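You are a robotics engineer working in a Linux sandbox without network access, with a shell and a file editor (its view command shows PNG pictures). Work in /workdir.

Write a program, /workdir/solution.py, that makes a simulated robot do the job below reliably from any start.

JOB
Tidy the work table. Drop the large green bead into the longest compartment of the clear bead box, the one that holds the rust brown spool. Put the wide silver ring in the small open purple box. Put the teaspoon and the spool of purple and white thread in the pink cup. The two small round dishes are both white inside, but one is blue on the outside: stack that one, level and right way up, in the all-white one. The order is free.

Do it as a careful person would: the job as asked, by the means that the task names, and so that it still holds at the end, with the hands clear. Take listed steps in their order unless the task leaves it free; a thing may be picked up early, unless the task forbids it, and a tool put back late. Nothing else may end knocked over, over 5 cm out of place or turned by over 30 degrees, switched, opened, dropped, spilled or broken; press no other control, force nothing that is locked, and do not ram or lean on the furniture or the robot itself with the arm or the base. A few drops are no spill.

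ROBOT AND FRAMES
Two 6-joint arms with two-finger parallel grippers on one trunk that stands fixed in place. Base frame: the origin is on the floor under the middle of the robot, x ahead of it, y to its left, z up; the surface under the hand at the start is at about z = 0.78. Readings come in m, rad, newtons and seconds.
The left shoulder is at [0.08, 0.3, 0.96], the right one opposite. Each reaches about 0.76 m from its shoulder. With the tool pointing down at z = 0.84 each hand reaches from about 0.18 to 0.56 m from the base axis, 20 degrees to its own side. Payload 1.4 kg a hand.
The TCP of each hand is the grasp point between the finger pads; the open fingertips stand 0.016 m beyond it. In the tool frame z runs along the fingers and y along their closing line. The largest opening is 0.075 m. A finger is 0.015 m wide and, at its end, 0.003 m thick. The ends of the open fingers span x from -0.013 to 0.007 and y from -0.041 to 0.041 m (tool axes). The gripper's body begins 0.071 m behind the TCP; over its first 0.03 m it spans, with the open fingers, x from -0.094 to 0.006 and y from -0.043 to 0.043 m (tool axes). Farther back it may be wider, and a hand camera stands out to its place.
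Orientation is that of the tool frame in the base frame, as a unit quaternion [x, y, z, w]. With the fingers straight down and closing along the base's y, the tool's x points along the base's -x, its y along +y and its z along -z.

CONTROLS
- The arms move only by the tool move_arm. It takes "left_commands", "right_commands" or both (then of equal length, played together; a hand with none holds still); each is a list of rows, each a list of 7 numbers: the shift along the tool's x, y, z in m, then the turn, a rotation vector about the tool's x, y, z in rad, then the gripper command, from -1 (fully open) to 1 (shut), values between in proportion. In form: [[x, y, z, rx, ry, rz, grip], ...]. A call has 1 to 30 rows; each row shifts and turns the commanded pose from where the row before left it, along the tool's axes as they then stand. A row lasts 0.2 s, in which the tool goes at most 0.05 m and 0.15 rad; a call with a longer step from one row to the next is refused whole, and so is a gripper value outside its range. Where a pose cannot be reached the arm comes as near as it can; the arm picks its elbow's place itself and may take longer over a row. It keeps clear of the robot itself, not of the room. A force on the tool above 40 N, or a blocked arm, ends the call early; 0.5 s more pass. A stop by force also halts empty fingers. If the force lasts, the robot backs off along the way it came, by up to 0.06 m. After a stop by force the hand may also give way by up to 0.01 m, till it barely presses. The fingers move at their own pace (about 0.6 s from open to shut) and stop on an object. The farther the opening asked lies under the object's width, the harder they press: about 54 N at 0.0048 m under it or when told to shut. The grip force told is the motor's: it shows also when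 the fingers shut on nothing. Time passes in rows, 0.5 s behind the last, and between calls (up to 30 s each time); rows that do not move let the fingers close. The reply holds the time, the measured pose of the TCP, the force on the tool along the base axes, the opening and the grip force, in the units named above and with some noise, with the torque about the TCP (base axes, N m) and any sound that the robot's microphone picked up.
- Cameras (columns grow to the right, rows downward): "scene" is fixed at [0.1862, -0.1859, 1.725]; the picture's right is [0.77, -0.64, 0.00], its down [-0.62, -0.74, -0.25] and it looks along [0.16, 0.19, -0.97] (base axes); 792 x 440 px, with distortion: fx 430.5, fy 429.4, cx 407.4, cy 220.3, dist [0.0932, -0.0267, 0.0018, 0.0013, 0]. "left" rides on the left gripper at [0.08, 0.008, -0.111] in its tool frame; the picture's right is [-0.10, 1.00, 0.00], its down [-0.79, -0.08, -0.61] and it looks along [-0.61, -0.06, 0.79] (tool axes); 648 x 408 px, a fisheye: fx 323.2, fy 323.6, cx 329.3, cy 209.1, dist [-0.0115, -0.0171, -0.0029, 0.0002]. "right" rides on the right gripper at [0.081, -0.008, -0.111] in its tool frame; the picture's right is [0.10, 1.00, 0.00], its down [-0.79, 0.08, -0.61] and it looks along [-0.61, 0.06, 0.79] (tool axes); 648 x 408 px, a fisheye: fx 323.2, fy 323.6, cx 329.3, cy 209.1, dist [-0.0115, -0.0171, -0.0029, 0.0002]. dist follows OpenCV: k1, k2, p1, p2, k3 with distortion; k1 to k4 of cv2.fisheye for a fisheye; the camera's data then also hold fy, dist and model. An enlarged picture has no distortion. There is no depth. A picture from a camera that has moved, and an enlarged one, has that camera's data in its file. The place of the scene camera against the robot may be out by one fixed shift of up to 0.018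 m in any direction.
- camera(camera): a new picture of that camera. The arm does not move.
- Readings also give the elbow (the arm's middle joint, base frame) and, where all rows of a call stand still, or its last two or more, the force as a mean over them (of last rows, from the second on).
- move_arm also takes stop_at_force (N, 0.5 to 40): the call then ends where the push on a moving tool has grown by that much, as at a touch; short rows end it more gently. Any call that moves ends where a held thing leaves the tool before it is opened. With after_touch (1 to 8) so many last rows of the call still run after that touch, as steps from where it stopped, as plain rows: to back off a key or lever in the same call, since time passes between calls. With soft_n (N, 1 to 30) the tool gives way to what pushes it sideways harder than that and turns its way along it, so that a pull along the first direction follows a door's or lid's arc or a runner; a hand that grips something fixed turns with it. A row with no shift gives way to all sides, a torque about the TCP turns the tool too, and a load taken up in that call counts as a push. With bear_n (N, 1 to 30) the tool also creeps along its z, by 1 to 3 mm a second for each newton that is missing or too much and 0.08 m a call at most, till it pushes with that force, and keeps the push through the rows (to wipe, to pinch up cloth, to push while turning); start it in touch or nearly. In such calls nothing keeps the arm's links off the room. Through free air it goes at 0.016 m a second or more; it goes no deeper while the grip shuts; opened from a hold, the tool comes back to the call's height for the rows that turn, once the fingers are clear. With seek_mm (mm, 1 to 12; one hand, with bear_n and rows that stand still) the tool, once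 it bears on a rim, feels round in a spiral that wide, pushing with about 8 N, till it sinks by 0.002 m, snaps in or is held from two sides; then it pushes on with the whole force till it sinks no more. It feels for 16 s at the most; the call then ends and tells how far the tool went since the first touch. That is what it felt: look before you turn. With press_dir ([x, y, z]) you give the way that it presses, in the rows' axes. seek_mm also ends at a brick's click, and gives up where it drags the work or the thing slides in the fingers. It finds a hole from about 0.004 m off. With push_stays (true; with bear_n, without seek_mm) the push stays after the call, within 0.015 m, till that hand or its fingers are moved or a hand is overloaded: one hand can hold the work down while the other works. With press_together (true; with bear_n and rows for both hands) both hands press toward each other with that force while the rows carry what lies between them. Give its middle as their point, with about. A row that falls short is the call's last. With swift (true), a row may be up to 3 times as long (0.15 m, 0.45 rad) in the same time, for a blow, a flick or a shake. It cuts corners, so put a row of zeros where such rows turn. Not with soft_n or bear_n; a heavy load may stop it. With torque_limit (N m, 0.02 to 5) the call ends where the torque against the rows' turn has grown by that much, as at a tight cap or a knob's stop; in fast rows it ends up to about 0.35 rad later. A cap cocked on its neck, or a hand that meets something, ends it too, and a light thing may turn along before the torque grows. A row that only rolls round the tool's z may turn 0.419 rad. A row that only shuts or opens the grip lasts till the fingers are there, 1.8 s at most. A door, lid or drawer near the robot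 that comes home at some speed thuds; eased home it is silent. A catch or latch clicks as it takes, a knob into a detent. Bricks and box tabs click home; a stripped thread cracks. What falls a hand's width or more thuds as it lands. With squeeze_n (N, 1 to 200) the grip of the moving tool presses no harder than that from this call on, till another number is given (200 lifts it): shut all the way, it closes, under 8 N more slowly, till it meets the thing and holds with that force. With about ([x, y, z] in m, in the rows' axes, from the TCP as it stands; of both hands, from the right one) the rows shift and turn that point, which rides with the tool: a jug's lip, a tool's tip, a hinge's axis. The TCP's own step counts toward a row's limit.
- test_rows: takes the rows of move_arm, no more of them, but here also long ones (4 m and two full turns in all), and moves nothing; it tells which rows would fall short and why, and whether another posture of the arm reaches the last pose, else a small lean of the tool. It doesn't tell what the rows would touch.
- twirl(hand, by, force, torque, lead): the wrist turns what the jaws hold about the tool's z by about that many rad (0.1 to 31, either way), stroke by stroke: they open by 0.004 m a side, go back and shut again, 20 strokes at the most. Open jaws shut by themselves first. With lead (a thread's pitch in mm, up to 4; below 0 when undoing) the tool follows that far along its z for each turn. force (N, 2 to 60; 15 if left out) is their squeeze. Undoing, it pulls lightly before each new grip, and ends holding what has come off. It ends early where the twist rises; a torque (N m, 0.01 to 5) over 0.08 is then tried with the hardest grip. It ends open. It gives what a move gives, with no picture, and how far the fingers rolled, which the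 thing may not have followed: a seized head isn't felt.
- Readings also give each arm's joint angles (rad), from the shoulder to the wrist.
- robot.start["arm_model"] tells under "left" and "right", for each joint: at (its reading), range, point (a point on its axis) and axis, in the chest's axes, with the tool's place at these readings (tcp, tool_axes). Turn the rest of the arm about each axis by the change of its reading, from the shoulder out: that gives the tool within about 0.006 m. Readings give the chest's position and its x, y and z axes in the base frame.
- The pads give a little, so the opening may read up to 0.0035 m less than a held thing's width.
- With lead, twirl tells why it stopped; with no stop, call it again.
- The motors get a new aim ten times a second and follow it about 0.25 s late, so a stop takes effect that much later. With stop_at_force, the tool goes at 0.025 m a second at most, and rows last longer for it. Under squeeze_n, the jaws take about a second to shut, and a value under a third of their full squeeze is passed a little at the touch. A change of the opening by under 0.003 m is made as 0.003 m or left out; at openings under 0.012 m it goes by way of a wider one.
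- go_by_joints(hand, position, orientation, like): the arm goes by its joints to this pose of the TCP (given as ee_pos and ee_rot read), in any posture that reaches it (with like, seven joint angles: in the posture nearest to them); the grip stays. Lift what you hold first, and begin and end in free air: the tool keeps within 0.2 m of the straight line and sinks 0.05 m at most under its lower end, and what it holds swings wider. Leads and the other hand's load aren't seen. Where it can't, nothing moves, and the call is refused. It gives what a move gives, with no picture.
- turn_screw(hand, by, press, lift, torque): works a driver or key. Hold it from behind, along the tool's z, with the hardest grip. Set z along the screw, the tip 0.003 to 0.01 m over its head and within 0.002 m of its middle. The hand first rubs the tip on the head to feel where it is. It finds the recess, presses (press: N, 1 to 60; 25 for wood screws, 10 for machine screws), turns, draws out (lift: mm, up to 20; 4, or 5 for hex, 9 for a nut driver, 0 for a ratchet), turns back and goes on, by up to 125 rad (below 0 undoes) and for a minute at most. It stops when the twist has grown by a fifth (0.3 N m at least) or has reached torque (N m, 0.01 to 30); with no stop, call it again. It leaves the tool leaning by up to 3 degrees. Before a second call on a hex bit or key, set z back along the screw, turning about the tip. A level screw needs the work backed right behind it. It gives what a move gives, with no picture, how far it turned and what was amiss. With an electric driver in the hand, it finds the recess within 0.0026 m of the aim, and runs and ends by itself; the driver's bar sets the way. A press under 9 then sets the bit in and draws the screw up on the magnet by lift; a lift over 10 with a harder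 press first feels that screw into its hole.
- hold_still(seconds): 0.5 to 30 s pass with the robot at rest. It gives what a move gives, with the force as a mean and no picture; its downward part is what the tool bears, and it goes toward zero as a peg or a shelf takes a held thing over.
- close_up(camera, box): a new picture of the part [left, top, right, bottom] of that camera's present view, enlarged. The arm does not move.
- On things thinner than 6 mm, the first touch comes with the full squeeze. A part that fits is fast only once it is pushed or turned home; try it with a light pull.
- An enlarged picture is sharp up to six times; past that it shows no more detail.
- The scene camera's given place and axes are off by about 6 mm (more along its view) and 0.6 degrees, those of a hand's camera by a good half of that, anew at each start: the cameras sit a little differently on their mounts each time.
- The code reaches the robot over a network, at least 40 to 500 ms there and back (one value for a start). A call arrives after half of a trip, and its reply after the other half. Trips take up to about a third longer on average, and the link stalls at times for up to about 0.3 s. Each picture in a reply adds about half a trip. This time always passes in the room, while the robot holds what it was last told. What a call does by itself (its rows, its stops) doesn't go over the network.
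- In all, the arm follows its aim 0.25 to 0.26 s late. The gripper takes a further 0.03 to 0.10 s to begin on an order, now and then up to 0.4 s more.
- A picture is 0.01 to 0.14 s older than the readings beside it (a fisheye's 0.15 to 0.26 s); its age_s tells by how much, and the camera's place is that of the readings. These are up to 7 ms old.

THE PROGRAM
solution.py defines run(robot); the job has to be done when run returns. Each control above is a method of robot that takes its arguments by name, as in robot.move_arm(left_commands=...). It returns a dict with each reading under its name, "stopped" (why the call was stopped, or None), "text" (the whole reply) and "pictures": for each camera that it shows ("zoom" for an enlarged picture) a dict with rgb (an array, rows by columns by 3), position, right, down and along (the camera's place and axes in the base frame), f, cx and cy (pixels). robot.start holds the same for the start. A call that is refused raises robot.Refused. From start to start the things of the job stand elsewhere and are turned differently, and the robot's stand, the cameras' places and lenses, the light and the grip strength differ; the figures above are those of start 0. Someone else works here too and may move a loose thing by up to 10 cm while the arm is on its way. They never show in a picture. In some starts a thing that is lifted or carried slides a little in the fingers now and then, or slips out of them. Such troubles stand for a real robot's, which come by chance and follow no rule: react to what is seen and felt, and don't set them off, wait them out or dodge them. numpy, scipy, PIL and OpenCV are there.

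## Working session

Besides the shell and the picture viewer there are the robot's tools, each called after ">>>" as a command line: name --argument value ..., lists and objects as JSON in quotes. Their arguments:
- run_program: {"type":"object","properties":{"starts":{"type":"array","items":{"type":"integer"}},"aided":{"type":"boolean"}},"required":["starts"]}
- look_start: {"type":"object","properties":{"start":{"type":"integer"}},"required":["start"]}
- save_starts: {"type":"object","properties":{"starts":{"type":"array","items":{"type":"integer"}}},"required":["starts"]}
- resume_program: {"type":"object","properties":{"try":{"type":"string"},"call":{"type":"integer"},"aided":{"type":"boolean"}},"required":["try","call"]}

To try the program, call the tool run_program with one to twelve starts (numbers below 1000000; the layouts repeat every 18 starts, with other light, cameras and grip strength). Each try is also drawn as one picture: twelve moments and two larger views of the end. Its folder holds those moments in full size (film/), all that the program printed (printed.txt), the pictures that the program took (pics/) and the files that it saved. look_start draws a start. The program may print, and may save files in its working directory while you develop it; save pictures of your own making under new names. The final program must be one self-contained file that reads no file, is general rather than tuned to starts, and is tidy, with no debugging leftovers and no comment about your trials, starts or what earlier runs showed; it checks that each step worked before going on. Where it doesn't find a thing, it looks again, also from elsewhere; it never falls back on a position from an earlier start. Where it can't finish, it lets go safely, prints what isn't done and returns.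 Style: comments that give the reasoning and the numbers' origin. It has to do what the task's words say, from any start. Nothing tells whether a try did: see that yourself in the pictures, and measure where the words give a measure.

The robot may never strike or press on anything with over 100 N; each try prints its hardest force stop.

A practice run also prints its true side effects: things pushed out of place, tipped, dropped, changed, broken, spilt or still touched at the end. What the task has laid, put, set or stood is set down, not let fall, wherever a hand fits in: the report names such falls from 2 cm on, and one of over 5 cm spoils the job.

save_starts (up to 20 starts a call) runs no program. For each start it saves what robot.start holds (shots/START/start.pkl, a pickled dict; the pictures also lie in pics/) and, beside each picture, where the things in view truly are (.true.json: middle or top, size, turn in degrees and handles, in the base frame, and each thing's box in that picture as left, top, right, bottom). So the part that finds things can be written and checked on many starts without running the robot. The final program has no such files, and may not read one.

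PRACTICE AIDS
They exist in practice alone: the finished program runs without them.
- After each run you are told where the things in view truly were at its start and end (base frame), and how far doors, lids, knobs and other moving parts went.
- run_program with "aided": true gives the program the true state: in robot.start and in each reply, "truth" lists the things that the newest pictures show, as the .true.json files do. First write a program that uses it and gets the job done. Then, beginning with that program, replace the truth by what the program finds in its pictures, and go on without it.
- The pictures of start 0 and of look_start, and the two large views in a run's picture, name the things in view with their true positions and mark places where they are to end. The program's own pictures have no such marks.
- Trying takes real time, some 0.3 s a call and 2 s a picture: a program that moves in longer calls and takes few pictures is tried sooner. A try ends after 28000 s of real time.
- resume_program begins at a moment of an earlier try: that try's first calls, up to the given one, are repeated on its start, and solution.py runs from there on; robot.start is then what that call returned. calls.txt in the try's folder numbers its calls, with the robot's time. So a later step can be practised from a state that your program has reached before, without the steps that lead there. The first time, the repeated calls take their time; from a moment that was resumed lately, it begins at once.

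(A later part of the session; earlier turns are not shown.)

>>> run_program --starts '[449,450,451,452,453,454]'

```text
start 449: the program ran to its end; ended at 494 s after 294 calls; force stops 0; side effects: none; picture: runs/057_start449/film.png
truly, at the start (base frame, m): large green ceramic bead middle [0.557, 0.214, 0.787], turned 175.0 degrees; long cell of the bead box top [0.76, 0.1, 0.786], turned -90.0 degrees; wide silver ring middle [0.508, 0.235, 0.783], turned 111.0 degrees; flat bracelet box middle [0.405, 0.16, 0.793], turned 103.0 degrees; bead spoon middle [0.419, 0.067, 0.787], turned 180.0 degrees; weighing cup middle [0.461, -0.023, 0.818], turned -165.0 degrees; spool of purple and white waxed thread middle [0.459, -0.134, 0.799], turned 87.0 degrees; dish for finished pieces middle [0.758, -0.185, 0.814], turned -90.0 degrees; trinket dish middle [0.474, -0.33, 0.792], turned 62.0 degrees; bead scale tare button middle [0.654, -0.24, 0.803], slid to -0.0 (shut 0.0, open 0.002); start key of the ultrasonic cleaner middle [0.683, -0.39, 0.831], slid to -0.0 (shut 0.0, open 0.002); silver flower link middle [0.709, 0.199, 0.789], turned -114.0 degrees; silver flower link middle [0.722, 0.206, 0.788], turned -42.0 degrees; lid middle [0.665, -0.54, 0.874], turned -90.0 degrees; jar of wooden beads middle [0.665, -0.54, 0.829], turned -90.0 degrees; bead scale middle [0.74, -0.185, 0.793], turned -90.0 degrees
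truly, at the end (base frame, m): large green ceramic bead middle [0.753, 0.067, 0.793], turned -139.0 degrees; long cell of the bead box top [0.76, 0.1, 0.786], turned -90.0 degrees; wide silver ring middle [0.404, 0.161, 0.786], turned 141.0 degrees; flat bracelet box middle [0.405, 0.16, 0.793], turned 103.0 degrees; bead spoon middle [0.433, -0.008, 0.854], turned -26.0 degrees; weighing cup middle [0.458, -0.02, 0.818], turned -167.0 degrees; spool of purple and white waxed thread middle [0.461, -0.022, 0.829], turned -27.0 degrees; dish for finished pieces middle [0.475, -0.333, 0.803], turned -145.0 degrees; trinket dish middle [0.472, -0.329, 0.792], turned 63.0 degrees; lid middle [0.665, -0.54, 0.874], turned -90.0 degrees; lid middle [0.665, -0.635, 0.874], turned -90.0 degrees; jar of wooden beads middle [0.665, -0.54, 0.829], turned -90.0 degrees
truly, parts that move: bead scale tare button slides from 0 (shut) to 2 (open) mm: -0 at the start, -0 to -0 on the way, -0 at the end; start key of the ultrasonic cleaner slides from 0 (shut) to 2 (open) mm: -0 at the start, -0 to -0 on the way, -0 at the end; start key of the UV lamp slides from 0 (shut) to 2 (open) mm: -0 at the start, -0 to -0 on the way, -0 at the end; lid of the ultrasonic cleaner turns from 0 (shut) to 102 (open) degrees: -0 at the start, -0 to -0 on the way, -0 at the end
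Setback with the bead: the bead is not where it was.
The bead is in the bead box.
The ring is in the purple box.
The blue dish is in the white dish.
The spool is in the cup.
The spoon is in the cup.

start 450: the program ran to its end; ended at 473 s after 240 calls; force stops 0; side effects: none; picture: runs/057_start450/film.png
truly, at the start (base frame, m): large green ceramic bead middle [0.419, 0.223, 0.787], turned -47.0 degrees; long cell of the bead box top [0.66, 0.15, 0.786], turned -90.0 degrees; wide silver ring middle [0.439, 0.352, 0.783], turned 33.0 degrees; flat bracelet box middle [0.338, 0.222, 0.793], turned -162.0 degrees; bead spoon middle [0.318, 0.094, 0.787], turned -19.0 degrees; weighing cup middle [0.462, -0.003, 0.818], turned -85.0 degrees; spool of purple and white waxed thread middle [0.334, -0.011, 0.799], turned 95.0 degrees; dish for finished pieces middle [0.658, -0.135, 0.814], turned -90.0 degrees; trinket dish middle [0.338, -0.169, 0.792], turned -166.0 degrees; start key of the ultrasonic cleaner middle [0.583, -0.34, 0.831], slid to -0.0 (shut 0.0, open 0.002); bead scale tare button middle [0.554, -0.19, 0.803], slid to -0.0 (shut 0.0, open 0.002); silver flower link middle [0.609, 0.249, 0.789], turned -114.0 degrees; silver flower link middle [0.608, 0.235, 0.787], turned -48.0 degrees; silver flower link middle [0.619, 0.245, 0.788], turned -70.0 degrees; silver flower link middle [0.622, 0.256, 0.788], turned -42.0 degrees; lid middle [0.565, -0.49, 0.874], turned -90.0 degrees
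truly, at the end (base frame, m): large green ceramic bead middle [0.668, 0.091, 0.793], turned 27.0 degrees; long cell of the bead box top [0.66, 0.15, 0.786], turned -90.0 degrees; wide silver ring middle [0.335, 0.221, 0.786], turned 137.0 degrees; flat bracelet box middle [0.338, 0.222, 0.793], turned -162.0 degrees; bead spoon middle [0.499, -0.003, 0.85], turned -165.0 degrees; weighing cup middle [0.462, -0.003, 0.818], turned -85.0 degrees; spool of purple and white waxed thread middle [0.456, -0.003, 0.829], turned -4.0 degrees; dish for finished pieces middle [0.336, -0.168, 0.803], turned -35.0 degrees; trinket dish middle [0.336, -0.173, 0.792], turned -169.0 degrees; lid middle [0.565, -0.49, 0.874], turned -90.0 degrees; lid middle [0.565, -0.585, 0.874], turned -90.0 degrees; jar of wooden beads middle [0.565, -0.49, 0.829], turned -90.0 degrees; jar of turquoise glass beads middle [0.565, -0.585, 0.829], turned -90.0 degrees; start key of the ultrasonic cleaner middle [0.583, -0.34, 0.831], slid to -0.0 (shut 0.0, open 0.002)
truly, parts that move: start key of the ultrasonic cleaner slides from 0 (shut) to 2 (open) mm: -0 at the start, -0 to -0 on the way, -0 at the end; bead scale tare button slides from 0 (shut) to 2 (open) mm: -0 at the start, -0 to -0 on the way, -0 at the end; lid of the ultrasonic cleaner turns from 0 (shut) to 102 (open) degrees: -0 at the start, -0 to -0 on the way, -0 at the end; start key of the UV lamp slides from 0 (shut) to 2 (open) mm: -0 at the start, -0 to -0 on the way, -0 at the end; tray of the UV lamp slides from 0 (shut) to 92 (open) mm: 0 at the start, 0 to 0 on the way, 0 at the end
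The bead is in the bead box.
The ring is in the purple box.
The blue dish is in the white dish.
The spool is in the cup.
The spoon is in the cup.

start 451: the program ran to its end; ended at 431 s after 274 calls; force stops 0; side effects: none; picture: runs/057_start451/film.png
truly, at the start (base frame, m): large green ceramic bead middle [0.443, 0.047, 0.787], turned -102.0 degrees; long cell of the bead box top [0.66, 0.1, 0.786], turned -90.0 degrees; wide silver ring middle [0.458, 0.284, 0.783], turned -92.0 degrees; flat bracelet box middle [0.374, 0.21, 0.793], turned -48.0 degrees; bead spoon middle [0.312, 0.058, 0.787], turned 5.0 degrees; weighing cup middle [0.436, -0.024, 0.818], turned 176.0 degrees; spool of purple and white waxed thread middle [0.333, -0.04, 0.799], turned 86.0 degrees; dish for finished pieces middle [0.658, -0.185, 0.814], turned -90.0 degrees; trinket dish middle [0.392, -0.229, 0.792], turned -148.0 degrees; bead scale tare button middle [0.554, -0.24, 0.803], slid to -0.0 (shut 0.0, open 0.002); start key of the ultrasonic cleaner middle [0.583, -0.39, 0.831], slid to -0.0 (shut 0.0, open 0.002); silver flower link middle [0.609, 0.199, 0.789], turned -114.0 degrees; silver flower link middle [0.608, 0.185, 0.787], turned -48.0 degrees; silver flower link middle [0.622, 0.206, 0.788], turned -42.0 degrees; silver flower link middle [0.619, 0.195, 0.788], turned -70.0 degrees; ultrasonic cleaner middle [0.666, -0.39, 0.833], turned -90.0 degrees
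truly, at the end (base frame, m): large green ceramic bead middle [0.666, 0.039, 0.793], turned -177.0 degrees; long cell of the bead box top [0.66, 0.1, 0.786], turned -90.0 degrees; wide silver ring middle [0.373, 0.211, 0.786], turned -46.0 degrees; flat bracelet box middle [0.374, 0.21, 0.793], turned -48.0 degrees; bead spoon middle [0.446, 0.01, 0.853], turned -110.0 degrees; weighing cup middle [0.436, -0.02, 0.818], turned 175.0 degrees; spool of purple and white waxed thread middle [0.437, -0.023, 0.829], turned 47.0 degrees; dish for finished pieces middle [0.392, -0.227, 0.803], turned -74.0 degrees; trinket dish middle [0.389, -0.231, 0.792], turned -148.0 degrees; brass bangle middle [0.38, 0.7, 0.784], turned -90.0 degrees; lid middle [0.565, -0.54, 0.874], turned -90.0 degrees; lid middle [0.565, -0.635, 0.874], turned -90.0 degrees; jar of wooden beads middle [0.565, -0.54, 0.829], turned -90.0 degrees; jar of turquoise glass beads middle [0.565, -0.635, 0.829], turned -90.0 degrees; start key of the ultrasonic cleaner middle [0.583, -0.39, 0.831], slid to -0.0 (shut 0.0, open 0.002); tray of the UV lamp middle [0.615, 0.565, 0.802], slid to 0.0 (shut 0.0, open 0.092)
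truly, parts that move: bead scale tare button slides from 0 (shut) to 2 (open) mm: -0 at the start, -0 to -0 on the way, -0 at the end; start key of the ultrasonic cleaner slides from 0 (shut) to 2 (open) mm: -0 at the start, -0 to -0 on the way, -0 at the end; lid of the ultrasonic cleaner turns from 0 (shut) to 102 (open) degrees: -0 at the start, -0 to -0 on the way, -0 at the end; start key of the UV lamp slides from 0 (shut) to 2 (open) mm: -0 at the start, -0 to -0 on the way, -0 at the end; tray of the UV lamp slides from 0 (shut) to 92 (open) mm: 0 at the start, 0 to 0 on the way, 0 at the end
Setback with the blue dish: the blue dish is not where it was.
The bead is in the bead box.
The ring is in the purple box.
The blue dish is in the white dish.
The spool is in the cup.
The spoon is in the cup.

start 452: the program ran to its end; ended at 510 s after 291 calls; force stops 0; side effects: none; picture: runs/057_start452/film.png
truly, at the start (base frame, m): large green ceramic bead middle [0.487, 0.198, 0.787], turned 96.0 degrees; long cell of the bead box top [0.76, 0.1, 0.786], turned -90.0 degrees; wide silver ring middle [0.432, 0.172, 0.783], turned 0.0 degrees; flat bracelet box middle [0.435, 0.266, 0.793], turned 1.0 degrees; bead spoon middle [0.403, -0.077, 0.787], turned -110.0 degrees; weighing cup middle [0.569, 0.025, 0.818], turned 58.0 degrees; spool of purple and white waxed thread middle [0.521, -0.122, 0.799], turned 48.0 degrees; dish for finished pieces middle [0.758, -0.185, 0.814], turned -90.0 degrees; trinket dish middle [0.47, -0.299, 0.792], turned -92.0 degrees; bead scale tare button middle [0.654, -0.24, 0.803], slid to -0.0 (shut 0.0, open 0.002); start key of the ultrasonic cleaner middle [0.683, -0.39, 0.831],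 slid to -0.0 (shut 0.0, open 0.002); silver flower link middle [0.709, 0.199, 0.789], turned -114.0 degrees; silver flower link middle [0.708, 0.185, 0.787], turned -48.0 degrees; silver flower link middle [0.722, 0.206, 0.788], turned -42.0 degrees; silver flower link middle [0.719, 0.195, 0.788], turned -70.0 degrees; lid middle [0.665, -0.54, 0.874], turned -90.0 degrees
truly, at the end (base frame, m): large green ceramic bead middle [0.749, 0.037, 0.795], turned 72.0 degrees; long cell of the bead box top [0.76, 0.1, 0.786], turned -90.0 degrees; wide silver ring middle [0.435, 0.265, 0.786], turned 179.0 degrees; flat bracelet box middle [0.435, 0.266, 0.793], turned 1.0 degrees; bead spoon middle [0.594, 0.011, 0.853], turned 141.0 degrees; weighing cup middle [0.569, 0.025, 0.818], turned 58.0 degrees; spool of purple and white waxed thread middle [0.568, 0.025, 0.829], turned 150.0 degrees; dish for finished pieces middle [0.471, -0.303, 0.803], turned -146.0 degrees; trinket dish middle [0.47, -0.299, 0.792], turned -91.0 degrees; lid middle [0.665, -0.54, 0.874], turned -90.0 degrees; lid middle [0.665, -0.635, 0.874], turned -90.0 degrees; jar of wooden beads middle [0.665, -0.54, 0.829], turned -90.0 degrees
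truly, parts that move: bead scale tare button slides from 0 (shut) to 2 (open) mm: -0 at the start, -0 to -0 on the way, -0 at the end; start key of the ultrasonic cleaner slides from 0 (shut) to 2 (open) mm: -0 at the start, -0 to -0 on the way, -0 at the end; lid of the ultrasonic cleaner turns from 0 (shut) to 102 (open) degrees: -0 at the start, -0 to -0 on the way, -0 at the end; start key of the UV lamp slides from 0 (shut) to 2 (open) mm: -0 at the start, -0 to -0 on the way, -0 at the end
Setback with the blue dish: the blue dish is not where it was.
The bead is in the bead box.
The ring is in the purple box.
The blue dish is in the white dish.
The spool is in the cup.
The spoon is in the cup.

start 453: the program ran to its end; ended at 479 s after 297 calls; force stops 0; side effects: none; picture: runs/057_start453/film.png
truly, at the start (base frame, m): large green ceramic bead middle [0.524, 0.173, 0.787], turned -119.0 degrees; long cell of the bead box top [0.71, 0.05, 0.786], turned -90.0 degrees; wide silver ring middle [0.464, 0.306, 0.783], turned -63.0 degrees; flat bracelet box middle [0.387, 0.19, 0.793], turned 83.0 degrees; bead spoon middle [0.396, 0.009, 0.787], turned -178.0 degrees; weighing cup middle [0.507, -0.092, 0.818], turned -94.0 degrees; spool of purple and white waxed thread middle [0.407, -0.144, 0.799], turned 104.0 degrees; dish for finished pieces middle [0.708, -0.235, 0.814], turned -90.0 degrees; trinket dish middle [0.448, -0.39, 0.792], turned 179.0 degrees; bead scale tare button middle [0.604, -0.29, 0.803], slid to -0.0 (shut 0.0, open 0.002); start key of the ultrasonic cleaner middle [0.633, -0.44, 0.831], slid to -0.0 (shut 0.0, open 0.002); bead scale middle [0.69, -0.235, 0.793], turned -90.0 degrees;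 silver flower link middle [0.659, 0.149, 0.789], turned -114.0 degrees; silver flower link middle [0.658, 0.135, 0.787], turned -48.0 degrees; silver flower link middle [0.672, 0.156, 0.788], turned -42.0 degrees; ultrasonic cleaner middle [0.716, -0.44, 0.833], turned -90.0 degrees
truly, at the end (base frame, m): large green ceramic bead middle [0.712, 0.007, 0.793], turned -110.0 degrees; long cell of the bead box top [0.71, 0.05, 0.786], turned -90.0 degrees; wide silver ring middle [0.386, 0.188, 0.786], turned 118.0 degrees; flat bracelet box middle [0.389, 0.19, 0.793], turned 83.0 degrees; bead spoon middle [0.488, -0.082, 0.854], turned 131.0 degrees; weighing cup middle [0.505, -0.09, 0.818], turned -94.0 degrees; spool of purple and white waxed thread middle [0.51, -0.092, 0.829], turned 135.0 degrees; dish for finished pieces middle [0.45, -0.39, 0.803], turned -78.0 degrees; trinket dish middle [0.446, -0.39, 0.792], turned 179.0 degrees; lid middle [0.615, -0.59, 0.874], turned -90.0 degrees; jar of wooden beads middle [0.615, -0.59, 0.829], turned -90.0 degrees; lid middle [0.615, -0.685, 0.874], turned -90.0 degrees; start key of the ultrasonic cleaner middle [0.633, -0.44, 0.831], slid to -0.0 (shut 0.0, open 0.002); jar of turquoise glass beads middle [0.615, -0.685, 0.829], turned -90.0 degrees
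truly, parts that move: bead scale tare button slides from 0 (shut) to 2 (open) mm: -0 at the start, -0 to -0 on the way, -0 at the end; start key of the ultrasonic cleaner slides from 0 (shut) to 2 (open) mm: -0 at the start, -0 to -0 on the way, -0 at the end; lid of the ultrasonic cleaner turns from 0 (shut) to 102 (open) degrees: -0 at the start, -0 to -0 on the way, -0 at the end; start key of the UV lamp slides from 0 (shut) to 2 (open) mm: -0 at the start, -0 to -0 on the way, -0 at the end; tray of the UV lamp slides from 0 (shut) to 92 (open) mm: 0 at the start, 0 to 0 on the way, 0 at the end
Setback with the blue dish: the blue dish is not where it was.
The bead is in the bead box.
The ring is in the purple box.
The blue dish is in the white dish.
The spool is in the cup.
The spoon is in the cup.

start 454: the program ran to its end; ended at 494 s after 280 calls; force stops 0; side effects: none; picture: runs/057_start454/film.png
truly, at the start (base frame, m): large green ceramic bead middle [0.376, 0.097, 0.787], turned 56.0 degrees; long cell of the bead box top [0.66, 0.1, 0.786], turned -90.0 degrees; wide silver ring middle [0.336, 0.225, 0.783], turned -59.0 degrees; flat bracelet box middle [0.419, 0.222, 0.793], turned -177.0 degrees; bead spoon middle [0.286, 0.058, 0.787], turned 58.0 degrees; weighing cup middle [0.449, -0.061, 0.818], turned -78.0 degrees; spool of purple and white waxed thread middle [0.296, -0.082, 0.799], turned -116.0 degrees; dish for finished pieces middle [0.658, -0.185, 0.814], turned -90.0 degrees; trinket dish middle [0.336, -0.27, 0.792], turned 107.0 degrees; bead scale tare button middle [0.554, -0.24, 0.803], slid to -0.0 (shut 0.0, open 0.002); silver flower link middle [0.609, 0.199, 0.789], turned -114.0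 degrees; silver flower link middle [0.622, 0.206, 0.788], turned -42.0 degrees; silver flower link middle [0.619, 0.195, 0.788], turned -70.0 degrees; ultrasonic cleaner middle [0.666, -0.39, 0.833], turned -90.0 degrees; bead scale middle [0.64, -0.185, 0.793], turned -90.0 degrees; lid middle [0.565, -0.54, 0.874], turned -90.0 degrees
truly, at the end (base frame, m): large green ceramic bead middle [0.67, 0.039, 0.793], turned -179.0 degrees; long cell of the bead box top [0.66, 0.1, 0.786], turned -90.0 degrees; wide silver ring middle [0.419, 0.223, 0.786], turned -45.0 degrees; flat bracelet box middle [0.419, 0.222, 0.793], turned -177.0 degrees; bead spoon middle [0.434, -0.106, 0.843], turned 17.0 degrees; weighing cup middle [0.45, -0.081, 0.818], turned -81.0 degrees; spool of purple and white waxed thread middle [0.446, -0.074, 0.829], turned -31.0 degrees; dish for finished pieces middle [0.337, -0.264, 0.804], turned -35.0 degrees; trinket dish middle [0.336, -0.27, 0.792], turned 107.0 degrees; brass bangle middle [0.38, 0.7, 0.784], turned -90.0 degrees; lid middle [0.565, -0.54, 0.874], turned -90.0 degrees; lid middle [0.565, -0.635, 0.874], turned -90.0 degrees; jar of wooden beads middle [0.565, -0.54, 0.829], turned -90.0 degrees; jar of turquoise glass beads middle [0.565, -0.635, 0.829], turned -90.0 degrees; start key of the UV lamp middle [0.615, 0.525, 0.869], slid to -0.0 (shut 0.0, open 0.002); start key of the ultrasonic cleaner middle [0.583, -0.39, 0.831], slid to -0.0 (shut 0.0, open 0.002)
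truly, parts that move: bead scale tare button slides from 0 (shut) to 2 (open) mm: -0 at the start, -0 to -0 on the way, -0 at the end; lid of the ultrasonic cleaner turns from 0 (shut) to 102 (open) degrees: -0 at the start, -0 to -0 on the way, -0 at the end; start key of the ultrasonic cleaner slides from 0 (shut) to 2 (open) mm: -0 at the start, -0 to -0 on the way, -0 at the end; start key of the UV lamp slides from 0 (shut) to 2 (open) mm: -0 at the start, -0 to -0 on the way, -0 at the end; tray of the UV lamp slides from 0 (shut) to 92 (open) mm: 0 at the start, 0 to 0 on the way, 0 at the end
Setback with the spoon: the left arm was stopped: stopped in row 8 (left hand): the held thing left the tool; the commanded pose is now the measured one.
The bead is in the bead box.
The ring is in the purple box.
The blue dish is in the white dish.
The spool is in the cup.
The spoon is in the cup.
```

View /workdir/runs/057_start454/film.png

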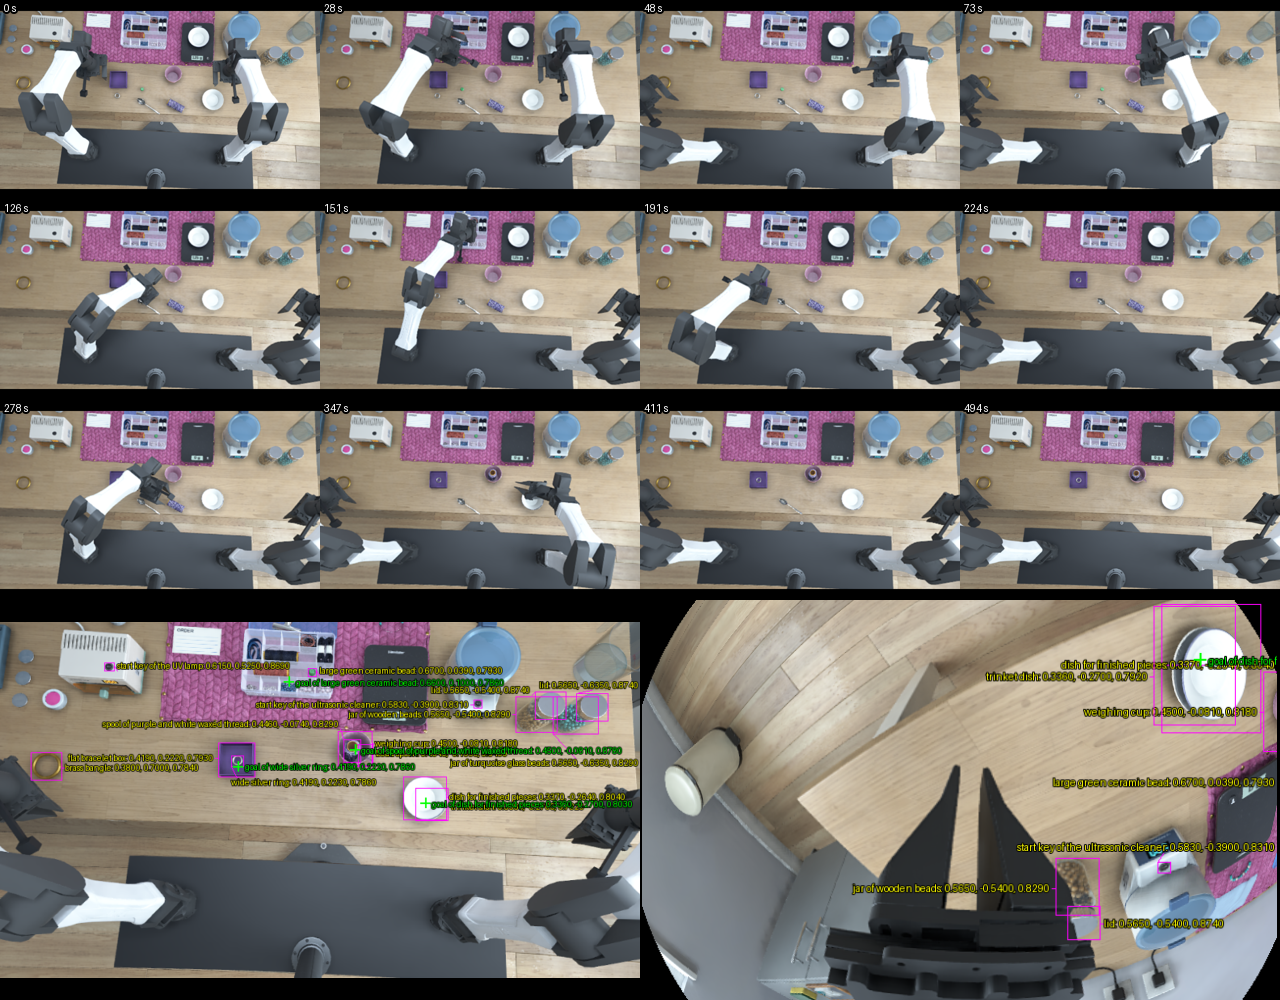

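```bash
cd /workdir; tail -n 75 runs/057_start454/calls.txt | cut -c1-170; ls runs/057_start454/pics | sort -n | tail -n 22 | tr '\n' ' '
```

```text
206 372.5 s move_arm
207 375.0 s move_arm
208 376.3 s move_arm
209 377.4 s move_arm
210 378.6 s move_arm
211 378.9 s test_rows
212 384.1 s move_arm
213 384.5 s test_rows
214 390.0 s move_arm
215 390.1 s camera
216 391.2 s test_rows
217 393.5 s move_arm
218 393.6 s camera
219 394.8 s test_rows
220 399.4 s move_arm
221 399.8 s test_rows
222 403.3 s move_arm
223 403.4 s camera
224 404.5 s test_rows
225 406.4 s move_arm
226 406.6 s camera
227 407.8 s test_rows
228 410.8 s move_arm
229 415.4 s move_arm
230 415.7 s test_rows
231 419.7 s move_arm
232 419.9 s camera
233 422.9 s move_arm
234 424.0 s move_arm
235 424.2 s camera
236 426.2 s move_arm
237 427.3 s move_arm
238 428.3 s move_arm
239 430.4 s move_arm
240 432.3 s move_arm
241 433.4 s move_arm
242 434.4 s move_arm
243 437.0 s move_arm
244 439.5 s move_arm
245 439.8 s test_rows
246 445.4 s move_arm
247 445.6 s camera
248 446.6 s test_rows
249 450.4 s move_arm
250 450.6 s camera
251 451.5 s test_rows
252 452.9 s move_arm
253 454.6 s move_arm
254 454.7 s camera
255 455.6 s camera
256 457.5 s move_arm
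257 459.2 s move_arm
258 459.3 s camera
259 460.2 s camera
260 462.4 s move_arm
261 464.4 s move_arm
262 464.6 s camera
263 465.5 s camera
264 467.8 s move_arm
265 469.5 s move_arm
266 470.5 s move_arm
267 472.1 s move_arm
268 474.0 s move_arm
269 475.1 s move_arm
270 477.5 s move_arm
271 478.6 s move_arm
272 479.7 s move_arm
273 480.7 s move_arm
274 483.4 s move_arm
275 485.3 s move_arm
276 485.4 s camera
277 486.5 s test_rows
278 490.4 s move_arm
279 490.6 s test_rows
280 494.3 s move_arm
268_right.json 268_right.png 271_right.json 271_right.png 284_right.json 284_right.png 287_left.json 287_left.png 291_right.json 291_right.png 292_left.json 292_left.png 296_right.json 296_right.png 297_left.json 297_left.png 300_right.json 300_right.png 301_left.json 301_left.png 315_left.json 315_left.png 
```

```bash
cd /workdir; python3 - <<'E'
import cv2,numpy as np
d='runs/057_start454/pics/'
ims=[]
for f in ['287_left','292_left','301_left','315_left']:
    im=cv2.imread(d+f+'.png')[0:280,130:520]; im=cv2.resize(im,None,fx=1.6,fy=1.6,interpolation=cv2.INTER_CUBIC); cv2.putText(im,f,(5,20),0,.7,(0,0,255),2); ims.append(im)
cv2.imwrite('/tmp/s.png',np.vstack([np.hstack(ims[:2]),np.hstack(ims[2:])]))
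E
```

```text
(no output)
```

View /tmp/s.png

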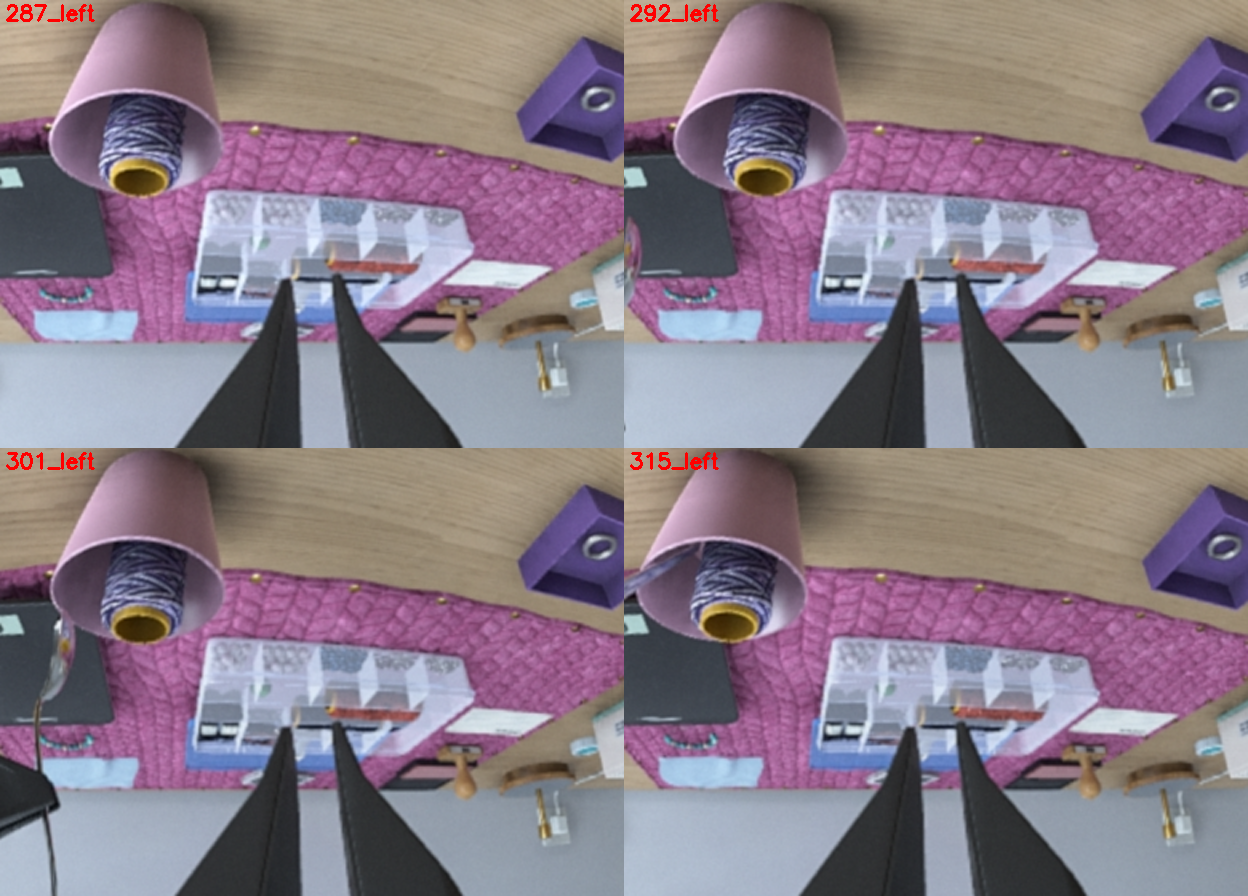

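```bash
cd /workdir; for r in 056_start448 057_start451 057_start452 057_start453; do echo $r; ls runs/$r/pics/*.png | xargs -n1 basename | sort -n | tail -n +26 | tr '\n' ' '; echo; done; ls runs/057_start452 runs/057_start452/film; cat mont.py
```

```text
056_start448
065_right.png 068_right.png 079_right.png 086_right.png 095_right.png 099_right.png 106_left.png 109_left.png 120_left.png 123_left.png 132_left.png 135_left.png 142_right.png 146_right.png 153_right.png 156_right.png 163_right.png 167_right.png 178_right.png 182_right.png 193_right.png 196_right.png 203_right.png 205_right.png 216_right.png 218_right.png 221_left.png 225_right.png 228_right.png 229_left.png 238_right.png 242_left.png 250_right.png 254_right.png 264_right.png 268_left.png 272_right.png 273_left.png 276_right.png 277_left.png 280_right.png 281_left.png 291_left.png 
057_start451
065_left.png 069_left.png 081_left.png 087_left.png 089_left.png 098_left.png 101_left.png 109_left.png 113_left.png 123_left.png 128_left.png 137_left.png 140_left.png 147_right.png 151_right.png 158_right.png 161_right.png 168_right.png 170_right.png 181_right.png 185_right.png 195_right.png 199_right.png 202_right.png 209_left.png 212_left.png 214_left.png 224_left.png 227_right.png 235_left.png 236_right.png 249_left.png 252_right.png 261_left.png 263_left.png 276_left.png 279_right.png 288_left.png 289_right.png 292_left.png 293_right.png 297_left.png 298_right.png 307_right.png 
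057_start452
065_left.png 068_left.png 077_left.png 084_left.png 096_left.png 100_right.png 109_left.png 112_left.png 124_left.png 130_left.png 140_left.png 143_left.png 150_right.png 154_right.png 170_right.png 177_right.png 180_right.png 187_right.png 191_right.png 200_right.png 203_right.png 215_right.png 218_right.png 225_right.png 228_right.png 237_right.png 240_left.png 247_right.png 248_left.png 260_right.png 263_right.png 272_left.png 276_left.png 288_left.png 291_right.png 297_left.png 299_left.png 300_right.png 303_left.png 305_left.png 306_right.png 310_left.png 312_left.png 313_right.png 325_right.png 
057_start453
065_left.png 070_left.png 083_left.png 086_left.png 094_left.png 096_left.png 104_left.png 108_right.png 117_left.png 122_left.png 131_left.png 136_left.png 146_left.png 149_left.png 156_right.png 158_right.png 165_right.png 168_right.png 174_right.png 179_right.png 189_right.png 193_right.png 204_right.png 207_right.png 214_right.png 217_right.png 226_right.png 229_left.png 236_right.png 237_left.png 248_right.png 251_right.png 260_left.png 263_left.png 277_left.png 279_left.png 282_right.png 291_left.png 293_left.png 296_right.png 303_left.png 305_left.png 306_right.png 312_left.png 314_left.png 315_right.png 318_left.png 320_left.png 321_right.png 331_right.png 
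runs/057_start452:
calls.txt
film
film.png
pics
printed.txt
solution.py

runs/057_start452/film:
00_0s.png
01_28s.png
02_44s.png
03_73s.png
04_122s.png
05_156s.png
06_190s.png
07_238s.png
08_281s.png
09_352s.png
10_417s.png
11_510s.png
import sys, cv2, numpy as np
def mont(files, cols, out, scale=1.0, labels=None):
    ims=[cv2.imread(f) if isinstance(f,str) else f for f in files]
    ims=[cv2.resize(i,None,fx=scale,fy=scale,interpolation=cv2.INTER_AREA if scale<1 else cv2.INTER_CUBIC) if scale!=1 else i.copy() for i in ims]
    h=max(i.shape[0] for i in ims); w=max(i.shape[1] for i in ims)
    rows=(len(ims)+cols-1)//cols
    M=np.zeros((rows*h,cols*w,3),np.uint8)
    for k,i in enumerate(ims):
        r,c=divmod(k,cols)
        M[r*h:r*h+i.shape[0],c*w:c*w+i.shape[1]]=i
        if labels: cv2.putText(M,str(labels[k]),(c*w+4,r*h+18),0,0.55,(0,255,255),2)
    cv2.imwrite(out,M)
if __name__=='__main__':
    mont(sys.argv[4:],int(sys.argv[2]),sys.argv[1],float(sys.argv[3]),[f.split('/')[-1][:-4] for f in sys.argv[4:]])
```

```bash
cd /workdir; P=runs/057_start452/pics; Q=runs/057_start453/pics; R=runs/056_start448/pics; python3 mont.py /tmp/s.png 4 0.5 $P/150_right.png $P/154_right.png $P/170_right.png $P/177_right.png $Q/156_right.png $Q/158_right.png $Q/165_right.png $Q/168_right.png $R/142_right.png $R/146_right.png $R/153_right.png $R/156_right.png
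```

```text
(no output)
```

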